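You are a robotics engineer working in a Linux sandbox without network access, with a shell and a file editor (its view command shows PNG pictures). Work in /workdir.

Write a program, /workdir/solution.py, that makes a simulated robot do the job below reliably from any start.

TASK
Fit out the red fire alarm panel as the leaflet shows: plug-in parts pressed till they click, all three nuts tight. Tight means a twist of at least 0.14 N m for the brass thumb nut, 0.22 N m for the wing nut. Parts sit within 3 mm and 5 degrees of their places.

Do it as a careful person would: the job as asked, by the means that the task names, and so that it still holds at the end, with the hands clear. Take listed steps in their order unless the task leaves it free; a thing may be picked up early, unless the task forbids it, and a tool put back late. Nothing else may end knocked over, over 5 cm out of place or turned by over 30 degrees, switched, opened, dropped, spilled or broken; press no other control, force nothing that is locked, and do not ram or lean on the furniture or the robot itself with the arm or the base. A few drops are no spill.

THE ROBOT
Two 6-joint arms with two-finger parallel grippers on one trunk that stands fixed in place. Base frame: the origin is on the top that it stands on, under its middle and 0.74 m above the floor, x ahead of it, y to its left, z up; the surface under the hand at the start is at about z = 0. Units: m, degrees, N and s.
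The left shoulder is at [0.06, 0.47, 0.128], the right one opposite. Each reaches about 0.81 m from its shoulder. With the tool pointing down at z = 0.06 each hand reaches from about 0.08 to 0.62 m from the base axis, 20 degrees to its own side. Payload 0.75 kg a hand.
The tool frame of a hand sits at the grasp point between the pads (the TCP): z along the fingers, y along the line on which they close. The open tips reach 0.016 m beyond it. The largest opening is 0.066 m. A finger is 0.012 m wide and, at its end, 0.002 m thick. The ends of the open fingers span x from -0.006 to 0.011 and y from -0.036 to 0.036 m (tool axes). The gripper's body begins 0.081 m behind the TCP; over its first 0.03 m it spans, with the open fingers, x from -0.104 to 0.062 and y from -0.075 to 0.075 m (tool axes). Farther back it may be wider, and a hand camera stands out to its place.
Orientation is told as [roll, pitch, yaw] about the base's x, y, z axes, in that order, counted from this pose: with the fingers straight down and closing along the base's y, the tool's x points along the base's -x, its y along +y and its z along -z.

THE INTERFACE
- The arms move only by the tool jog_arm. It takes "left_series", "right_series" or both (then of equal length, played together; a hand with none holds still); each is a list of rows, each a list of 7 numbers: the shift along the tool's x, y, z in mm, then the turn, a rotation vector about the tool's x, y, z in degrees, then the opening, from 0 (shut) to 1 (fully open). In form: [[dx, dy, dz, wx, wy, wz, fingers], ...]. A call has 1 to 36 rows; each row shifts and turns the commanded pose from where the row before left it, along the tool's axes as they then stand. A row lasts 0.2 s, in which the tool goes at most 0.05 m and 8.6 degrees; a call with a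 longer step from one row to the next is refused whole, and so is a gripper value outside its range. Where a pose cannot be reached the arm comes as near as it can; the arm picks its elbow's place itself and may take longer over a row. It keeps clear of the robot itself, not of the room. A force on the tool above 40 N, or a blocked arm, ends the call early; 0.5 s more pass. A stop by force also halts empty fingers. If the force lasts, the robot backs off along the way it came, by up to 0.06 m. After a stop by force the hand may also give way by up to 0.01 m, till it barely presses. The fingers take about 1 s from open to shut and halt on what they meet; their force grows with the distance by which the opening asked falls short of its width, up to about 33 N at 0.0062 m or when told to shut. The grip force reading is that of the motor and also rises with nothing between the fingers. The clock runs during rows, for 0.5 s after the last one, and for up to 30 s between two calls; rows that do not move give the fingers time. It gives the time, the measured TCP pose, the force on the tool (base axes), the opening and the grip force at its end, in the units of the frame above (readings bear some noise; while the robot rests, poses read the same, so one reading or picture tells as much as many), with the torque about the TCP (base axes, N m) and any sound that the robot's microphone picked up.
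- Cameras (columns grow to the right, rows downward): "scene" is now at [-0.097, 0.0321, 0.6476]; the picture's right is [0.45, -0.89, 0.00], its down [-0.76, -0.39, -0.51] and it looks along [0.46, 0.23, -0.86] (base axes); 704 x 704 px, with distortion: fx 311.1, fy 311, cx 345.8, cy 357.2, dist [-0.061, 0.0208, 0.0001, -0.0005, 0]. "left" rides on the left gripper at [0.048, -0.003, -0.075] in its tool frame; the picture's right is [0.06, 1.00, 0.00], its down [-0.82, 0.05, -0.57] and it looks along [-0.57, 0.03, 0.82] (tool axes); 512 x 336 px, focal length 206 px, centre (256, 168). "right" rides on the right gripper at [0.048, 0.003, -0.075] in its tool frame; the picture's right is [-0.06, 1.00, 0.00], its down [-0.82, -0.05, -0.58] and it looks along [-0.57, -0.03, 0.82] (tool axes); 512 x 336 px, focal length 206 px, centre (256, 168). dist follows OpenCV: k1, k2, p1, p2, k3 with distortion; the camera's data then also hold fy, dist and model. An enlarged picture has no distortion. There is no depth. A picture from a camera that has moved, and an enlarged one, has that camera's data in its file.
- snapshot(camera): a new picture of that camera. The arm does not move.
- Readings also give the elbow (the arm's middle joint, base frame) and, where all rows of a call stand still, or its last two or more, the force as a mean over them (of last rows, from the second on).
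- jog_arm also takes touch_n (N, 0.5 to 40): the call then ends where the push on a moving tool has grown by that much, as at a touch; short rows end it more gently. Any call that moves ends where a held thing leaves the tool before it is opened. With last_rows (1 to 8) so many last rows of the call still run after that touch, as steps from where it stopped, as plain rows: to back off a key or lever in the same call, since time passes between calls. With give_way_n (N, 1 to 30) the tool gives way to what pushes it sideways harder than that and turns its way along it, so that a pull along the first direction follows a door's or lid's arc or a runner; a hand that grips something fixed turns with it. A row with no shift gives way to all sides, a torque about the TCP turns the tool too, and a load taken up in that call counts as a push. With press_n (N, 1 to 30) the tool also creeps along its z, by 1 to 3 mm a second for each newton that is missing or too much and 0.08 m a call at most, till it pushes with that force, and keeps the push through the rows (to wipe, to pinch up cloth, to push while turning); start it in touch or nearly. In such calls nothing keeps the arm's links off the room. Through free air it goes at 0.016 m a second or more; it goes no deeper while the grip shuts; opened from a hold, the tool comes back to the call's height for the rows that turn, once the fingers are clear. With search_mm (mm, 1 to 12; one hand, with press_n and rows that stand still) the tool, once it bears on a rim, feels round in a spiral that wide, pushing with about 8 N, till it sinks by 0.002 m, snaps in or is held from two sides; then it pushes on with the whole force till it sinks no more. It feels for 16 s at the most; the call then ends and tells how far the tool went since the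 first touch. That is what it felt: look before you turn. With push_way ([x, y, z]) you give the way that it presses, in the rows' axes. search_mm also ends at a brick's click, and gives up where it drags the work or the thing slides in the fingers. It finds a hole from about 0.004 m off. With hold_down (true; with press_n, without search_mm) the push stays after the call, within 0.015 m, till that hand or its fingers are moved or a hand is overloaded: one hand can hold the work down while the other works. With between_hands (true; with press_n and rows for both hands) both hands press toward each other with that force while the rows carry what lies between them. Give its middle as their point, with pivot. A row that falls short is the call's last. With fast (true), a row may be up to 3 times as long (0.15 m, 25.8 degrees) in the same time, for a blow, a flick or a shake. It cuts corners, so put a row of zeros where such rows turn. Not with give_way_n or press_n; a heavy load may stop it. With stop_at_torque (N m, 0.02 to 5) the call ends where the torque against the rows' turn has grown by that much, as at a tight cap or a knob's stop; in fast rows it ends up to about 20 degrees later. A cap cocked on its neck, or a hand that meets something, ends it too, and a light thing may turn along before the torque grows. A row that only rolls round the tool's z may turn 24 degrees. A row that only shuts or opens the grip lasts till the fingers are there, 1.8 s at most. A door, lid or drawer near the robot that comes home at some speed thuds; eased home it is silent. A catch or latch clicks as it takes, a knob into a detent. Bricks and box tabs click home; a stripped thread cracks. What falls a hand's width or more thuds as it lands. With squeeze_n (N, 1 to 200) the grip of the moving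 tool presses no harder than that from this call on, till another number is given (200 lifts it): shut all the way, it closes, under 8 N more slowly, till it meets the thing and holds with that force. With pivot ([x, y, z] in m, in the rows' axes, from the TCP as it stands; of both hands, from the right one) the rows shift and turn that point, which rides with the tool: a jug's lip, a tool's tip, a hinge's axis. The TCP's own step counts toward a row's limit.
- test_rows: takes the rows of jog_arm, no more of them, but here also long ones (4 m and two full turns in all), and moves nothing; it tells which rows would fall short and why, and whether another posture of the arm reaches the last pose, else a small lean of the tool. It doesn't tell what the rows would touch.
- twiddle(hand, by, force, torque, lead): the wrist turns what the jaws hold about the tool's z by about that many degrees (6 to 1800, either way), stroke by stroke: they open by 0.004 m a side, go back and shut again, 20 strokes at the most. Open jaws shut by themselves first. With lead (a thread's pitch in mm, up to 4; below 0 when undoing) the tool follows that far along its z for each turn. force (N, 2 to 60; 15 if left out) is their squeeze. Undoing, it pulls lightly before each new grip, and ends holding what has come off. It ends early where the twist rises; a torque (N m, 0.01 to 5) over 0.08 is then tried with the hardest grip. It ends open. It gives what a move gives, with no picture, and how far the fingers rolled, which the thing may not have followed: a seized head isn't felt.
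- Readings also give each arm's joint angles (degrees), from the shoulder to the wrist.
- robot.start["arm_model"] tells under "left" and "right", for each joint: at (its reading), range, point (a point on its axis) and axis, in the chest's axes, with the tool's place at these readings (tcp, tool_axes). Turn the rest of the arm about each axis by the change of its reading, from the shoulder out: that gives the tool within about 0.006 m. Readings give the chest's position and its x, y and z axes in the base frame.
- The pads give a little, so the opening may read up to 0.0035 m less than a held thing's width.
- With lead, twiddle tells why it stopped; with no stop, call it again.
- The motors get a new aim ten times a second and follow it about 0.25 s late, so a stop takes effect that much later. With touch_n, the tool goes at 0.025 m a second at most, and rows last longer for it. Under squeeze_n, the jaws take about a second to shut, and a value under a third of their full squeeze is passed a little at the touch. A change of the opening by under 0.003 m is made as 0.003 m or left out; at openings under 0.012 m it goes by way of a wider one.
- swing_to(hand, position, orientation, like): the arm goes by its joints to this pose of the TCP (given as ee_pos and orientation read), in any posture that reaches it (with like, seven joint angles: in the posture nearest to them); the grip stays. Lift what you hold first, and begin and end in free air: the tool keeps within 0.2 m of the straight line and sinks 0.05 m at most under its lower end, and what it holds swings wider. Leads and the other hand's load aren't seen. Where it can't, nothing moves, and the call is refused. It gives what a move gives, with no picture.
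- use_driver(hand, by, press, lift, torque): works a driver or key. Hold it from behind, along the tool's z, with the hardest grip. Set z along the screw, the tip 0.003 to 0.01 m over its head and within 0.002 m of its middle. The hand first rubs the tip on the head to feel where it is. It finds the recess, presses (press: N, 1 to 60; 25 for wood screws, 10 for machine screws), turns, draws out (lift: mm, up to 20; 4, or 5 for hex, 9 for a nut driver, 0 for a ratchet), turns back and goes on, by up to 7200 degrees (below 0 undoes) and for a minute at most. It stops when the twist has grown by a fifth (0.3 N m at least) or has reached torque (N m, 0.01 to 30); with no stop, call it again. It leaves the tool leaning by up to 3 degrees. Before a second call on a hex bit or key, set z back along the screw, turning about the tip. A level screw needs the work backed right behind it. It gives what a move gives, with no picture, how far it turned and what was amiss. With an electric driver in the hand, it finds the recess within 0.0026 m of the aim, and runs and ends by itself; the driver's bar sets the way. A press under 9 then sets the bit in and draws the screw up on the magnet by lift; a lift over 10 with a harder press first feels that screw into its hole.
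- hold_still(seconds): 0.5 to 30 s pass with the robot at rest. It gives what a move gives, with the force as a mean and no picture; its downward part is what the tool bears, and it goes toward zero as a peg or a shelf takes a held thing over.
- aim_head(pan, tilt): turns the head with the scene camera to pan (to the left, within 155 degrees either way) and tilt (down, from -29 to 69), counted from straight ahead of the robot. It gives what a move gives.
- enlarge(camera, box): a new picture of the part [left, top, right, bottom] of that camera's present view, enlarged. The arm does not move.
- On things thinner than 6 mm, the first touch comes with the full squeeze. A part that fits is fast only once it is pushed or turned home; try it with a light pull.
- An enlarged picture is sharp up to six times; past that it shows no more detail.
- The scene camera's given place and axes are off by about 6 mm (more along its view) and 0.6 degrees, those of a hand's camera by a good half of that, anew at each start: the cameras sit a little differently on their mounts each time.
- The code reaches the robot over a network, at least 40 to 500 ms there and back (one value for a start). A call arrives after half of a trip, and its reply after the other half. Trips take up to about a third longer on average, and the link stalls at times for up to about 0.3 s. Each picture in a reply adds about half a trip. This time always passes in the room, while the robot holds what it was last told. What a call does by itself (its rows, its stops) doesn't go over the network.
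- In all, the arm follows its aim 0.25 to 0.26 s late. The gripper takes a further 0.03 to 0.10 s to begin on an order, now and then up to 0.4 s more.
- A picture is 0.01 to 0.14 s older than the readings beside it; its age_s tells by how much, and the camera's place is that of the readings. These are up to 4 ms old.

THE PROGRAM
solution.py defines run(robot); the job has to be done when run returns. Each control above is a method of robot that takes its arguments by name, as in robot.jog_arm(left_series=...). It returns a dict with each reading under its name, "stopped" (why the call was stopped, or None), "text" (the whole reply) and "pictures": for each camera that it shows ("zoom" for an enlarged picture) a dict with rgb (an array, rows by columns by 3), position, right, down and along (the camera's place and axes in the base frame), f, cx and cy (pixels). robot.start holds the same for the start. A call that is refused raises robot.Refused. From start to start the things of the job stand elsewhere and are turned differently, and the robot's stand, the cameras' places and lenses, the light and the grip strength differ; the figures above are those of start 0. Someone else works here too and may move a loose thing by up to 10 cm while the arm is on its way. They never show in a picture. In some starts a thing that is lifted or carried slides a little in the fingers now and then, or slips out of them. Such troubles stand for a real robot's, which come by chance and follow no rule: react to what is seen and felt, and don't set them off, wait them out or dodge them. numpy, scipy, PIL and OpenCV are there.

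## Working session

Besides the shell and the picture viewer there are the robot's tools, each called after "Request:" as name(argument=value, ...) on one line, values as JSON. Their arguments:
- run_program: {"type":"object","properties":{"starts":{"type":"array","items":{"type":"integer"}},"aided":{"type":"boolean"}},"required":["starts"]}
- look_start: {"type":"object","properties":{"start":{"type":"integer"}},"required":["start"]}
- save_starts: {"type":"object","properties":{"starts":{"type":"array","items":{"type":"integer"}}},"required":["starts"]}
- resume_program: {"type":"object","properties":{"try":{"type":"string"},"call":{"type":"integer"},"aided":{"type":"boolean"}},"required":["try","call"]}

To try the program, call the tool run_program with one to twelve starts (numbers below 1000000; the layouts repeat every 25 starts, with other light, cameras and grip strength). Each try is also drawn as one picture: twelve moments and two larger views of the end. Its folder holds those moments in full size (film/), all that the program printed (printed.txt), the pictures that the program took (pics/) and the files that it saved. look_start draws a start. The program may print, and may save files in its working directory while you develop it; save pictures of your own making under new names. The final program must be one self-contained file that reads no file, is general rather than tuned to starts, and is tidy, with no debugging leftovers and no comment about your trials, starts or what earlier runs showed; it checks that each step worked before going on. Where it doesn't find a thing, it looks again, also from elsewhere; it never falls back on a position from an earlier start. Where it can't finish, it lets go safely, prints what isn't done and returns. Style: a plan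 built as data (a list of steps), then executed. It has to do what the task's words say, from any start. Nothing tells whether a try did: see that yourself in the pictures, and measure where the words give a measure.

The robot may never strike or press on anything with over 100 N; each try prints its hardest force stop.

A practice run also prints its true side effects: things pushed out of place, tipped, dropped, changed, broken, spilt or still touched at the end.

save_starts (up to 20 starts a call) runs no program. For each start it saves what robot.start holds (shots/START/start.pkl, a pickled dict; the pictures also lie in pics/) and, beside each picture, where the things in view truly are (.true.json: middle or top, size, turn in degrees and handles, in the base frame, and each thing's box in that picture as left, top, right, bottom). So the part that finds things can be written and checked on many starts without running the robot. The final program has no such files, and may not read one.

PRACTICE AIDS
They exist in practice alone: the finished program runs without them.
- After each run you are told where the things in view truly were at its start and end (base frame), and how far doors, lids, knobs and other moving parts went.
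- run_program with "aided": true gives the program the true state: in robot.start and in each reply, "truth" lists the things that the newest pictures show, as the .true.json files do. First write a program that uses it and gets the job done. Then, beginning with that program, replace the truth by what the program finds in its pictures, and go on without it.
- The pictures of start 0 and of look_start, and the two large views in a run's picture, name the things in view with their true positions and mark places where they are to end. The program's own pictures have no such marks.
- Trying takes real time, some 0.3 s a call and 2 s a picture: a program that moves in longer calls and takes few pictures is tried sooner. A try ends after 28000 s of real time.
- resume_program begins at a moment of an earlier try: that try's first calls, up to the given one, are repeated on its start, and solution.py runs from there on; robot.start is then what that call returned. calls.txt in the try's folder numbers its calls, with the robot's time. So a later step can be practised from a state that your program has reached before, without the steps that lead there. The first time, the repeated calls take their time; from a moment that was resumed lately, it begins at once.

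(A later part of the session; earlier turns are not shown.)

View /workdir/tmp/a.jpg

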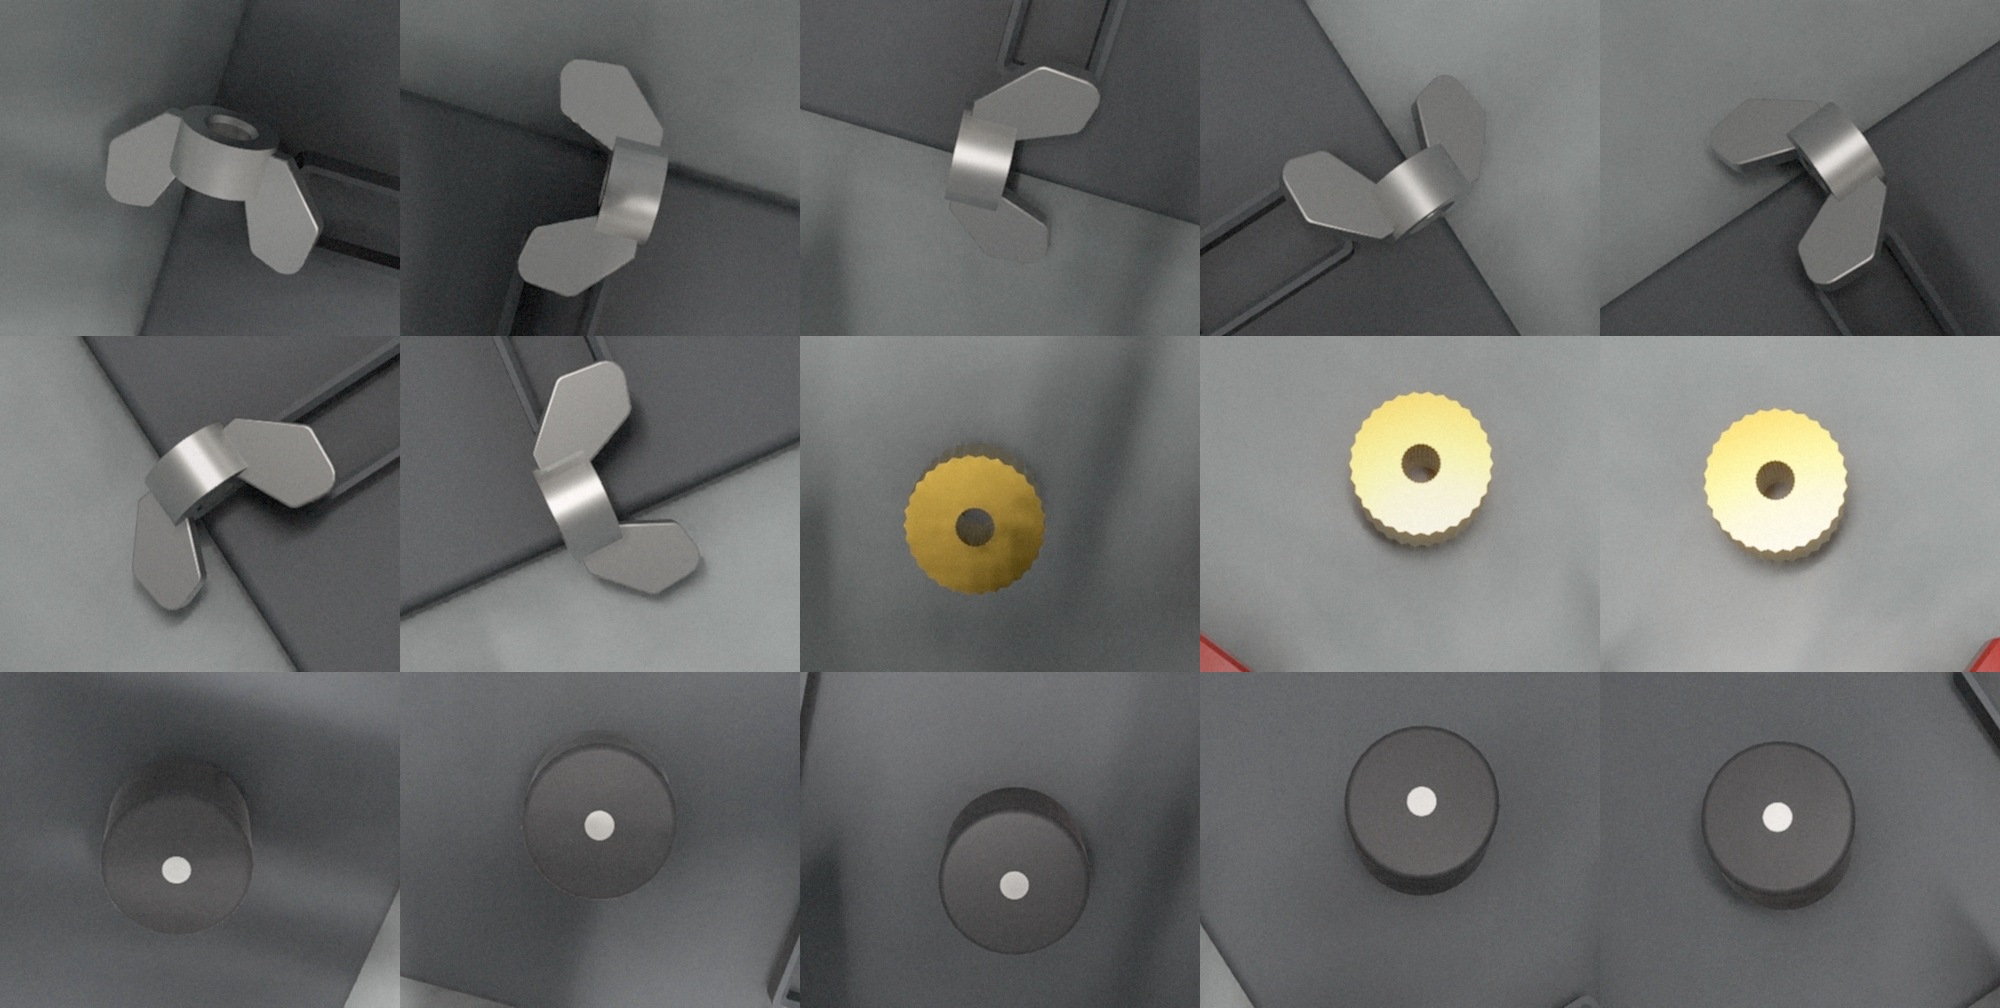

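```bash
cd /workdir; ls; ls src dev runs; wc src/*.py
```

```text
dev
pics
runs
shots
solution.py
src
start0
tmp
dev:
base.py
e1.py
e2.py
e3.py
e4.py
e5.py
e6.py
e7.py
fit0.py
lib.py
models0.py
mont.py

runs:
002_start0
003_start4
004_start4
005_start4
006_start5
006_start6
007_start0
007_start1
007_start10
007_start11
007_start2
007_start3
007_start4
007_start5
007_start6
007_start7
007_start8
007_start9
008_start6
009_start2
010_start0
010_start6
011_start1
011_start3

src:
a_geometry.py
b_solids.py
c_models.py
d_vision.py
e_kinematics.py
f_arm.py
g_calibration.py
   87   259  2053 src/a_geometry.py
  100   639  5017 src/b_solids.py
   54   387  2795 src/c_models.py
  253  1685 13397 src/d_vision.py
   46   302  2209 src/e_kinematics.py
  173  1025  8821 src/f_arm.py
  141   856  7159 src/g_calibration.py
  854  5153 41451 total
```

```bash
cd /workdir; cat src/a_geometry.py src/b_solids.py src/c_models.py
```

```text
import functools
import itertools
import math

import cv2
import numpy as np
from scipy.spatial.transform import Rotation

cv2.setNumThreads(1)

# ---------------------------------------------------------------------------
# Geometry. Poses are 4 x 4 matrices, lengths metres, angles radians.
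# ---------------------------------------------------------------------------

MM = 0.001
DEG = math.pi / 180
UP = np.array([0.0, 0.0, 1.0])
TOOL_DOWN = np.diag([-1.0, 1.0, -1.0])


def unit(v):
    v = np.asarray(v, float)
    return v / (np.linalg.norm(v, axis=-1, keepdims=True) + 1e-12)


def norm(v):
    return float(np.linalg.norm(v))


def rotation(vector):
    return cv2.Rodrigues(np.asarray(vector, float))[0]


def rotation_vector(matrix):
    return Rotation.from_matrix(matrix[:3, :3]).as_rotvec()


def pose(position=(0, 0, 0), axes=None):
    T = np.eye(4)
    T[:3, 3] = position
    if axes is not None:
        T[:3, :3] = axes[:3, :3]
    return T


def shift(x=0.0, y=0.0, z=0.0):
    return pose((x, y, z))


def turn(x=0.0, y=0.0, z=0.0):
    return pose(axes=rotation((x, y, z)))


def inverse(T):
    return pose(-T[:3, :3].T @ T[:3, 3], T[:3, :3].T)


def apply(T, points):
    return np.asarray(points) @ T[:3, :3].T + T[:3, 3]


def nudged(T, step, about=None):
    """T shifted by step[:3] and turned by step[3:] about a point, all in base axes."""
    about = T[:3, 3] if about is None else about
    R = rotation(step[3:])
    return pose(about + R @ (T[:3, 3] - about) + step[:3], R @ T[:3, :3])


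def difference(A, B):
    """The step that takes pose B to pose A."""
    return np.r_[A[:3, 3] - B[:3, 3], rotation_vector(A[:3, :3] @ B[:3, :3].T)]


def heading(T):
    return math.atan2(T[1, 0], T[0, 0])


def lean(T):
    """The angle between a pose's z and the vertical."""
    return math.acos(np.clip(T[2, 2], -1, 1))


def lever(arm):
    """Turns a step about one point into the step that it gives to another, so far away."""
    return np.block([[np.eye(3), np.cross(arm, np.eye(3))], [np.zeros((3, 3)), np.eye(3)]])


# ---------------------------------------------------------------------------
# Shapes: every thing is a set of convex solids, written down in millimetres.
# ---------------------------------------------------------------------------

MOST_FACES = 26


class Solid:
    """The convex body between two polygons with matching corners; its colour may be a pair (sides, top)."""

    def __init__(self, first, second, colour, bevel=0.0, rims=(True, True), sides=True):
        a, b = np.array(first, float) * MM, np.array(second, float) * MM
        self.corners = np.vstack([a, b])
        self.bevel = bevel * MM
        a2, b2 = np.roll(a, -1, 0), np.roll(b, -1, 0)
        normals = unit(np.vstack([np.cross(b2 - a, b - a2), np.cross(a, a2).sum(0), np.cross(b, b2).sum(0)]))
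        middles = np.vstack([(a + a2 + b + b2) / 4, a.mean(0), b.mean(0)])
        normals *= np.sign(((middles - self.corners.mean(0)) * normals).sum(1))[:, None]
        self.planes = np.c_[normals, -(normals * middles).sum(1)]
        sides_colour, top_colour = np.broadcast_to(colour, (2, 3))
        self.colours = np.where(normals[:, 2:] > 0.9, top_colour, sides_colour)
        self.edges = []
        for i in range(len(a)):
            if rims[0]:
                self.edges.append((a[i], a2[i], normals[i], normals[-2]))
            if rims[1]:
                self.edges.append((b[i], b2[i], normals[i], normals[-1]))
            if sides is True or (sides and i in sides):
                self.edges.append((a[i], b[i], normals[i], normals[(i - 1) % len(a)]))


def oblong(x, y, length, width, z):
    return [(x + i * length / 2, y + j * width / 2, z) for i, j in ((-1, -1), (1, -1), (1, 1), (-1, 1))]


def circle(x, y, diameter, z, corners=24, start=0.0):
    angles = start + np.arange(corners) * 2 * math.pi / corners
    return [(x + diameter / 2 * math.cos(a), y + diameter / 2 * math.sin(a), z) for a in angles]


def box(x, y, length, width, low, high, colour, bevel=0.0, **edges):
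    return [Solid(oblong(x, y, length, width, low), oblong(x, y, length, width, high), colour, bevel, **edges)]


def rod(x, y, diameter, low, high, colour, tip=None, corners=24, start=0.0, bevel=0.0, **edges):
    return [Solid(circle(x, y, diameter, low, corners, start), circle(x, y, tip or diameter, high, corners, start),
                  colour, bevel, **edges)]


def walls(outline, profile, colour, bevel=0.0, sides=True):
    """A closed wall: outline(inset, z) gives its corners, profile its cross-section as (inset, z)."""
    rings = np.array([outline(inset, z) for inset, z in profile])
    return [Solid(rings[:, i - 1], rings[:, i], colour, bevel, (False, False), sides) for i in range(rings.shape[1])]


def rim_profile(low, high, wall, lead):
    inner = [(wall - lead, high), (wall, high - 1.3 * lead)] if lead else [(wall, high)]
    return [(0, low), (0, high), *inner, (wall, low)]


def collar(x, y, length, width, low, high, wall, colour, lead=0.0, **edges):
    """An oblong wall of the given outer size; lead is the width of the slope that leads into it."""
    return walls(lambda inset, z: oblong(x, y, length - 2 * inset, width - 2 * inset, z),
                 rim_profile(low, high, wall, lead), colour, **edges)


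def ring(x, y, diameter, low, high, wall, colour, lead=0.0, corners=20, **edges):
    return walls(lambda inset, z: circle(x, y, diameter - 2 * inset, z, corners),
                 rim_profile(low, high, wall, lead), colour, **edges)


class Shape:
    """Solids, with points along their edges for matching against pictures."""

    def __init__(self, solids, spacing=2.0):
        self.solids = solids
        self.planes = np.tile([0.0, 0.0, 0.0, -1.0], (len(solids), MOST_FACES, 1))
        self.colours = np.zeros((len(solids), MOST_FACES, 3))
        for i, solid in enumerate(solids):
            self.planes[i, :len(solid.planes)] = solid.planes
            self.colours[i, :len(solid.planes)] = solid.colours
        self.low = np.array([s.corners.min(0) for s in solids])
        self.high = np.array([s.corners.max(0) for s in solids])
        picks = np.array(list(itertools.product((0, 1), repeat=3)))
        self.boxes = np.where(picks[None], self.high[:, None], self.low[:, None])
        self.size = self.high.max(0) - self.low.min(0)
        self.middle = (self.high.max(0) + self.low.min(0)) / 2
        rows = []
        for i, solid in enumerate(solids):
            for p, q, a, b in solid.edges:
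                length = norm(q - p)
                trim = min(0.25, 1.2 * MM / length)
                count = max(1, int(length * (1 - 2 * trim) / (spacing * MM) + 0.37))
                for t in trim + (1 - 2 * trim) * (np.arange(count) + 0.5) / count:
                    rows.append([*(p + t * (q - p)), *((q - p) / length), *a, *b, solid.bevel, i])
        rows = np.array(rows).reshape(-1, 14)
        self.points, self.along, self.face_a, self.face_b = (rows[:, i:i + 3] for i in (0, 3, 6, 9))
        self.bevel, self.owner = rows[:, 12], rows[:, 13].astype(int)


# ---------------------------------------------------------------------------
# The things of the job. A part's origin is the middle of its underside as it sits in the panel.
# ---------------------------------------------------------------------------

RED, PINK, BLACK, SLATE = (150, 40, 38), (170, 85, 85), (24, 22, 24), (62, 62, 65)
WHITE, STEEL, BRASS, GREEN = (215, 215, 215), (110, 105, 105), (150, 115, 30), (45, 115, 65)
UNLINED = dict(rims=(False, False), sides=False)
TOP_RIM = dict(rims=(False, True), sides=False)

STUDS = ((-114, 79), (74, 7))
PINS = ((-114, 3), (74, 71))
TALL_STUD = (-32, -62)


def finger_solids(opening, margin=0.0):
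    solids = []
    for side in (-1, 1):
        def section(z, back, front, thick):
            inner = opening / 2 + 0.1 + (16 - z) * 0.095
            corners = ((back - margin, -margin), (front + margin, -margin),
                       (front + margin, thick + margin), (back - margin, thick + margin))
            return [(x, side * (inner + y), z) for x, y in corners]
        tip, knee = section(16 + margin, -1, 9.1, 1.7), section(-34, -18.3, 19, 18.85)
        solids.append(Solid(tip, knee, BLACK, rims=(True, False), sides=(0, 2)))
        if margin:
            solids += [Solid(knee, section(-48, -22, 31, 22), BLACK),
                       Solid(section(-48, -22, 31, 22), section(-62, -24, 31, 22), BLACK)]
    return solids


@functools.lru_cache(maxsize=None)
def finger_screen(opening):
    return Shape(finger_solids(opening, 1.0), 50)


def case_solids():
    solids = collar(0, 0, 300, 220, 1, 29.8, 3, RED, bevel=1.2, sides=(1, 2)) + box(0, 0, 296, 216, 1, 6, PINK, **UNLINED)
    for x, y in itertools.product((-55, 15), (13, 73)):
        solids += rod(x, y, 8.2, 6, 16.2, (STEEL, WHITE), corners=16, **TOP_RIM)
    for places, top, tip, taper in ((STUDS, 27.1, 3.3, 1), (PINS, 24.3, 2.4, 4)):
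        for x, y in places:
            solids += rod(x, y, 11.2, 6, 16.2, ((90, 25, 10), BRASS), corners=6, start=30 * DEG, **TOP_RIM)
            solids += rod(x, y, 4.8, 16.2, top - taper, STEEL, corners=12, **UNLINED)
            solids += rod(x, y, 4.8, top - taper, top, (STEEL, WHITE), tip=tip, corners=8, **TOP_RIM)
    solids += rod(*TALL_STUD, 5.4, 6, 70, RED, corners=16, **UNLINED)
    solids += rod(*TALL_STUD, 6, 70, 83, STEEL, corners=16, rims=(False, False))
    solids += rod(*TALL_STUD, 6, 83, 84, (STEEL, WHITE), tip=4.2, corners=12, **TOP_RIM)
    for x in (-87, 23):
        solids += collar(x, -62, 102.9, 31.9, 6, 16, 2.8, (BLACK, SLATE))
    solids += collar(118, 52, 46.1, 88.1, 6, 15.9, 3.5, ((140, 65, 62), (170, 170, 170)), lead=1.7, sides=(1, 2))
    solids += box(113, -60, 27.2, 39.5, 6, 36.1, (BLACK, SLATE)) + collar(113, -60, 26.4, 38.8, 36.1, 42.1, 2, (BLACK, SLATE))
    return solids
```

```bash
cd /workdir; cat src/d_vision.py src/e_kinematics.py
```

```text
# ---------------------------------------------------------------------------
# Vision: shapes are matched to the edges of pictures.
# ---------------------------------------------------------------------------

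def tone(rgb):
    """Colours on a scale where equal ratios look about equally far apart."""
    return np.log(np.asarray(rgb, np.float32) + np.float32(22))


def camera_pose(picture):
    axes = np.stack([picture["right"], picture["down"], picture["along"]], 1)
    return pose(picture["position"], Rotation.from_matrix(axes).as_matrix())


class View:
    """A picture without distortion, its camera's pose, and (shape, pose) pairs that may hide things in it."""

    def __init__(self, picture, T=None, screens=()):
        self.rgb = np.asarray(picture["rgb"])
        self.height, self.width = self.rgb.shape[:2]
        self.f = picture["f"]
        self.centre = np.array([picture["cx"], picture["cy"]]) - 0.5
        self.T = camera_pose(picture) if T is None else T
        self.screens = list(screens)
        self.reading = None
        self.slopes = {}

    def tones(self):
        return cv2.GaussianBlur(tone(self.rgb), (0, 0), 0.8)

    def grain(self):
        steps = np.linalg.norm(self.tones[::4, 2::4] - self.tones[::4, :-2:4], axis=2) / 2
        return max(float(np.median(steps)), 0.003)

    def pixels(self, points):
        q = (np.asarray(points) - self.T[:3, 3]) @ self.T[:3, :3]
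        return self.centre + self.f * q[..., :2] / np.maximum(q[..., 2:], 1e-3)

    def depth(self, points):
        return (np.asarray(points) - self.T[:3, 3]) @ self.T[:3, 2]

    def rays(self, pixels):
        flat = (np.asarray(pixels) - self.centre) / self.f
        return np.concatenate([flat, np.ones_like(flat[..., :1])], -1) @ self.T[:3, :3].T

    def on_level(self, pixels, z):
        rays = self.rays(pixels)
        return self.T[:3, 3] + rays * ((z - self.T[2, 3]) / rays[..., 2:])

    def inside(self, pixels, margin=3):
        return ((pixels > margin) & (pixels < np.array([self.width, self.height]) - 1 - margin)).all(-1)

    def sample(self, image, pixels):
        grid = np.asarray(pixels, np.float32)
        grid = grid if grid.ndim == 3 else grid[:, None]
        values = cv2.remap(image, grid[..., 0], grid[..., 1], cv2.INTER_LINEAR, borderMode=cv2.BORDER_REPLICATE)
        return values if np.ndim(pixels) == 3 else values[:, 0]

    def cast(self, pixels, bodies):
        """What each pixel would show: depth, number of the body and of its solid, colour and face normal."""
        count = len(pixels)
        depth, which, part = np.full(count, 9.0), np.full(count, -1), np.full(count, -1)
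        colour, normal = np.zeros((count, 3)), np.zeros((count, 3))
        rays = self.rays(pixels)
        for number, (shape, T) in enumerate(bodies):
            corners = apply(T, shape.boxes)
            spots = self.pixels(corners)
            low, high = spots.min(1), spots.max(1)
            ray, solid = np.nonzero((pixels[:, :1] > low[:, 0]) & (pixels[:, :1] < high[:, 0])
                                    & (pixels[:, 1:] > low[:, 1]) & (pixels[:, 1:] < high[:, 1]))
            if not len(ray):
                continue
            eye = apply(inverse(T), self.T[:3, 3])
            outside = (shape.planes[..., :3] @ eye + shape.planes[..., 3])[solid]
            rate = np.einsum("ijk,ik->ij", shape.planes[solid, :, :3], rays[ray] @ T[:3, :3])
            reach = -outside / np.where(np.abs(rate) < 1e-9, 1e-9, rate)
            entering = np.where(rate <= -1e-9, reach, -9.0)
            face, near = entering.argmax(1), entering.max(1)
            hit = (near < np.where(rate > -1e-9, reach, 9.0).min(1)) & (near > 0) & (near < depth[ray])
            order = np.flatnonzero(hit)[np.argsort(-near[hit])]
            ray, solid = ray[order], solid[order]
            depth[ray], which[ray], part[ray] = near[order], number, solid
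            colour[ray] = shape.colours[solid, face[order]]
            normal[ray] = shape.planes[solid, face[order], :3] @ T[:3, :3].T
        return depth, which, part, colour, normal

    def slope(self, scale):
        """How much edge there is in each of eight directions, at a reduced size."""
        if scale not in self.slopes:
            small = cv2.resize(self.tones, None, fx=1 / scale, fy=1 / scale, interpolation=cv2.INTER_AREA)
            gx, gy = cv2.Scharr(small, -1, 1, 0) / 32, cv2.Scharr(small, -1, 0, 1) / 32
            xx, xy, yy = (gx * gx).sum(2), (gx * gy).sum(2), (gy * gy).sum(2)
            strength = np.sqrt(np.hypot(xx - yy, 2 * xy))
            strength = strength ** 2 / (strength ** 2 + np.float32(0.012 + 2.5 * self.grain / scale) ** 2)
            angle = np.arctan2(2 * xy, xx - yy)
            maps = [strength * np.maximum(np.cos(angle - np.float32(k * math.pi / 4)), 0) ** 2 for k in range(8)]
            self.slopes[scale] = [cv2.GaussianBlur(m, (0, 0), 0.7) for m in maps]
        return self.slopes[scale]


class Outline:
    """The edge points of a shape that a view should show, with the change of colour across each."""

    def __init__(self, view, shape, T, others=(), most=700):
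        R = T[:3, :3]
        eye = apply(inverse(T), view.T[:3, 3])
        sight = unit(eye - shape.points)
        front_a, front_b = (sight * shape.face_a).sum(1) > 0, (sight * shape.face_b).sum(1) > 0
        bend = (shape.face_a * shape.face_b).sum(1)
        points = apply(T, shape.points)
        pixels = view.pixels(points)
        wanted = (front_a ^ front_b) | (front_a & front_b & (bend < 0.9))
        wanted &= view.inside(pixels) & (view.depth(points) > 0.02) & (np.abs((sight * shape.along).sum(1)) < 0.97)
        index = np.flatnonzero(wanted)
        if len(index) > 2 * most:
            index = index[np.linspace(0, len(index) - 1, 2 * most).astype(int)]
        points, pixels = points[index], pixels[index]
        along = unit(view.pixels(points + shape.along[index] @ R.T * 1e-4) - pixels)
        across = np.c_[-along[:, 1], along[:, 0]]
        bodies = [(shape, T), *others, *view.screens]
        probes = np.vstack([pixels - 1.3 * across, pixels + 1.3 * across, pixels])
        depth, which, _, colour, normal = (a.reshape(3, len(index), *a.shape[1:]) for a in view.cast(probes, bodies))
        own = view.depth(points)
        shown = (depth[2] > own - 0.4 * MM) & (depth[:2] > own * (1 - 8 / view.f) - MM).all(0)
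        shown &= (which <= len(others)).all(0)
        shades = tone(colour * (0.62 + 0.38 * np.clip(normal[..., 2:], -0.5, 1)))
        change = shades[1] - shades[0]
        bare = (which[:2] < 0).any(0)
        hue = shades - shades.mean(2, keepdims=True)
        change[bare] = (hue[1] - hue[0])[bare]
        shown &= bare | (np.abs(change).max(1) > 0.01) | ((normal[0] * normal[1]).sum(1) < 0.9)
        shown &= (which[:2] >= 0).any(0)
        index = index[shown]
        outward = unit(shape.face_a[index] + shape.face_b[index])
        limb = unit(np.cross(sight[index], shape.along[index]))
        limb *= np.sign((limb * outward).sum(1))[:, None]
        bulge = np.where((front_a ^ front_b)[index, None], limb, outward)
        inward = (shape.face_a[index] + shape.face_b[index]) / np.maximum(1 + bend[index, None], 0.5)
        self.index = index
        self.points = apply(T, shape.points[index] + shape.bevel[index, None] * (bulge - inward))
        self.pixels, self.across, self.change = view.pixels(self.points), across[shown], change[shown]
        self.weight = np.where(bare | (np.abs(change).max(1) > 0.2), 1.0, 0.6)[shown]
        self.view = view

    def measure(self, reach):
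        """Finds the picture's edges across each point, up to so many pixels away."""
        view = self.view
        steps = np.arange(-reach - 2, reach + 3.0)
        line = self.pixels[:, None] + steps[:, None] * self.across[:, None]
        side = 1.5 * self.across[:, None, ::-1] * (1, -1)
        profile = sum(view.sample(view.tones, line + k * side) for k in (-1, 0, 1)) / 3
        slope = (profile[:, 2:] - profile[:, :-2]) / 2
        size = np.linalg.norm(slope, axis=2)
        before, here, after = size[:, :-2], size[:, 1:-1], size[:, 2:]
        peak = (here > before) & (here >= after)
        self.offsets = steps[2:-2] + np.clip(0.5 * (after - before) / np.maximum(2 * here - before - after, 1e-6), -1, 1)
        agree = (slope[:, 1:-1] * unit(self.change)[:, None]).sum(2) / (here + 1e-6)
        trust = 0.95 * np.minimum(np.linalg.norm(self.change, axis=1) / 0.7, 1)[:, None]
        clear = here ** 2 / (here ** 2 + (0.006 + 2 * view.grain) ** 2) * (0.6 + 0.4 * here / (here + 0.1))
        self.votes = peak * clear * (1 - trust * np.clip(0.6 - agree, 0, 1))

    def rates(self, about):
        """Pixels across the edge for each of the six parts of a step of the shape."""
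        view = self.view
        flat = (self.pixels - view.centre) / view.f
        push = np.c_[self.across, -(flat * self.across).sum(1)] @ view.T[:3, :3].T
        push *= (view.f / view.depth(self.points))[:, None]
        return np.c_[push, np.cross(self.points - about, push)]

    def match(self, moved, spread):
        """The likeliest edge offset for each point, and the faith in it."""
        odds = self.votes * np.exp(-0.5 * ((self.offsets - moved[:, None]) / spread) ** 2)
        total = odds.sum(1)
        return (odds * self.offsets).sum(1) / (total + 1e-9), self.weight * total / (total + 0.25)

    def agreement(self, moved, spread=1.0):
        return (self.votes * np.exp(-0.5 * ((self.offsets - moved[:, None]) / spread) ** 2)).max(1)


def doubt(position, angle, axes=None):
    """The stiffness that holds a fit to its guess, from the likely errors along and about each axis."""
    stiffness = np.diag(1 / np.r_[np.broadcast_to(position, 3), np.broadcast_to(angle, 3)] ** 2)
    frame = np.kron(np.eye(2), np.eye(3) if axes is None else axes[:3, :3])
    return frame @ stiffness @ frame.T


class Fit:
    """A pose found in pictures: score is the share of the expected edges that are there."""

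    def __init__(self, T, score=0.0, count=0, stiffness=None):
        self.T, self.score, self.count, self.stiffness = T, score, count, stiffness


def refine(views, shape, T, stiffness, others=(), spreads=(3.0, 1.5, 0.9), guess=None):
    """Moves a shape (or one shape for each view) till its edges lie on those of the views."""
    guess = T if guess is None else guess
    shapes = shape if isinstance(shape, list) else [shape] * len(views)
    fit = Fit(T)
    for spread in spreads:
        outlines = [o for o in (Outline(v, s, T, others) for v, s in zip(views, shapes)) if len(o.points)]
        if sum(len(o.points) for o in outlines) < 8:
            return Fit(T)
        for outline in outlines:
            outline.measure(int(2.5 * spread + 2))
        rates = [o.rates(T[:3, 3]) for o in outlines]
        step, away = np.zeros(6), difference(T, guess)
        for _ in range(5):
            seen, pull = np.zeros((6, 6)), -stiffness @ away
            for outline, J in zip(outlines, rates):
                offset, faith = outline.match(J @ step, spread)
                faith = faith / (0.5 + spread) ** 2
                seen, pull = seen + (J.T * faith) @ J, pull + J.T @ (faith * offset)
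            step = np.linalg.solve(seen + stiffness, pull)
        T = nudged(T, step)
        weights = np.concatenate([o.weight for o in outlines])
        agree = np.concatenate([o.agreement(J @ step) for o, J in zip(outlines, rates)])
        fit = Fit(T, float(agree @ weights / weights.sum()), len(weights), seen)
    return fit


def search(view, shape, poses, reach, others=(), grain=0.7 * MM, keep=3, level=True):
    """Slides each pose over the view by up to reach; gives the best few as (score, pose)."""
    found = []
    for T in poses:
        middle = apply(T, shape.middle)
        size = view.f / max(float(view.depth(middle)), 0.02)
        scale = int(np.clip(round(grain * size), 1, 6))
        outline = Outline(view, shape, T, others, most=160)
        if len(outline.points) < 8:
            continue
        maps = view.slope(scale)
        span = max(1, int(reach * size / scale))
        spots = np.rint((outline.pixels + 0.5) / scale - 0.5).astype(int)
        ways = np.rint(np.arctan2(outline.across[:, 1], outline.across[:, 0]) * 8 / math.pi).astype(int) % 8
        total = np.zeros((2 * span + 1, 2 * span + 1), np.float32)
        height, width = maps[0].shape
        for (u, v), way, weight in zip(spots, ways, outline.weight):
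            left, top = max(u - span, 0), max(v - span, 0)
            patch = maps[way][top:min(v + span + 1, height), left:min(u + span + 1, width)]
            top, left = top - v + span, left - u + span
            total[top:top + patch.shape[0], left:left + patch.shape[1]] += np.float32(weight) * patch
        total /= outline.weight.sum()
        for _ in range(min(keep, 2)):
            v, u = np.unravel_index(total.argmax(), total.shape)
            pixel = view.pixels(middle) + scale * np.array([u - span, v - span])
            there = view.on_level(pixel, middle[2]) if level else view.T[:3, 3] + view.rays(pixel) * view.depth(middle)
            found.append((float(total[v, u]), pose(there - middle) @ T))
            total[max(v - 3, 0):v + 4, max(u - 3, 0):u + 4] = 0
    return sorted(found, key=lambda f: -f[0])[:keep]


# ---------------------------------------------------------------------------
# Kinematics. A chain is the shoulder's pose and six joints, all counted as on the right arm.
# ---------------------------------------------------------------------------

ELBOW = np.array([0.0598, 0.0, 0.3])
FOREARM = 0.2999
WRIST_TO_TOOL = 0.1997
JOINT_LOW = np.array([-175, -104, 2, -175, -105, -175]) * DEG
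JOINT_HIGH = np.array([175, 70, 178, 175, 126, 175]) * DEG


def joint_frames(shoulder, q):
    """The frame after each joint, and last the tool's."""
    steps = (turn(z=q[0]), turn(y=q[1]), shift(*ELBOW) @ turn(y=q[2]), shift(z=FOREARM) @ turn(z=q[3]),
             turn(y=q[4]), turn(z=q[5]), shift(z=WRIST_TO_TOOL))
    return list(itertools.accumulate(steps, np.matmul, initial=shoulder))[1:]


def tool_pose(shoulder, q):
    return joint_frames(shoulder, q)[-1]


def joint_rates(shoulder, q):
    """The tool's step for a turn of each joint."""
    *frames, tool = joint_frames(shoulder, q)
    axes = np.array([T[:3, k] for T, k in zip(frames, (2, 1, 1, 2, 1, 2))])
    return np.c_[np.cross(axes, [tool[:3, 3] - T[:3, 3] for T in frames]), axes].T


def joint_angles(shoulder, T):
    """The joints for one or many tool poses, elbow up and wrist bent down; not numbers where out of reach."""
    T = inverse(shoulder) @ T
    x, y, z = np.moveaxis(T[..., :3, 3] - WRIST_TO_TOOL * T[..., :3, 2], -1, 0)
    upper, lead = norm(ELBOW), math.atan2(ELBOW[0], ELBOW[2])
    out = np.hypot(x, y)
    cosine = (out ** 2 + z ** 2 - upper ** 2 - FOREARM ** 2) / (2 * upper * FOREARM)
    bend = np.arccos(np.where(np.abs(cosine) <= 1, cosine, np.nan))
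    waist = np.arctan2(y, x)
    rise = np.arctan2(out, z) - np.arctan2(FOREARM * np.sin(bend), upper + FOREARM * np.cos(bend))
    c, s, cp, sp = np.cos(waist), np.sin(waist), np.cos(rise + bend), np.sin(rise + bend)
    forearm = np.stack([c * cp, s * cp, -sp, -s, c, 0 * c, c * sp, s * sp, cp], -1).reshape(*waist.shape, 3, 3)
    W = forearm @ T[..., :3, :3]
    return np.stack([waist, rise - lead, bend + lead, np.arctan2(W[..., 1, 2], W[..., 0, 2]),
                     np.arccos(np.clip(W[..., 2, 2], -1, 1)), np.arctan2(W[..., 2, 1], -W[..., 2, 0])], -1)
```

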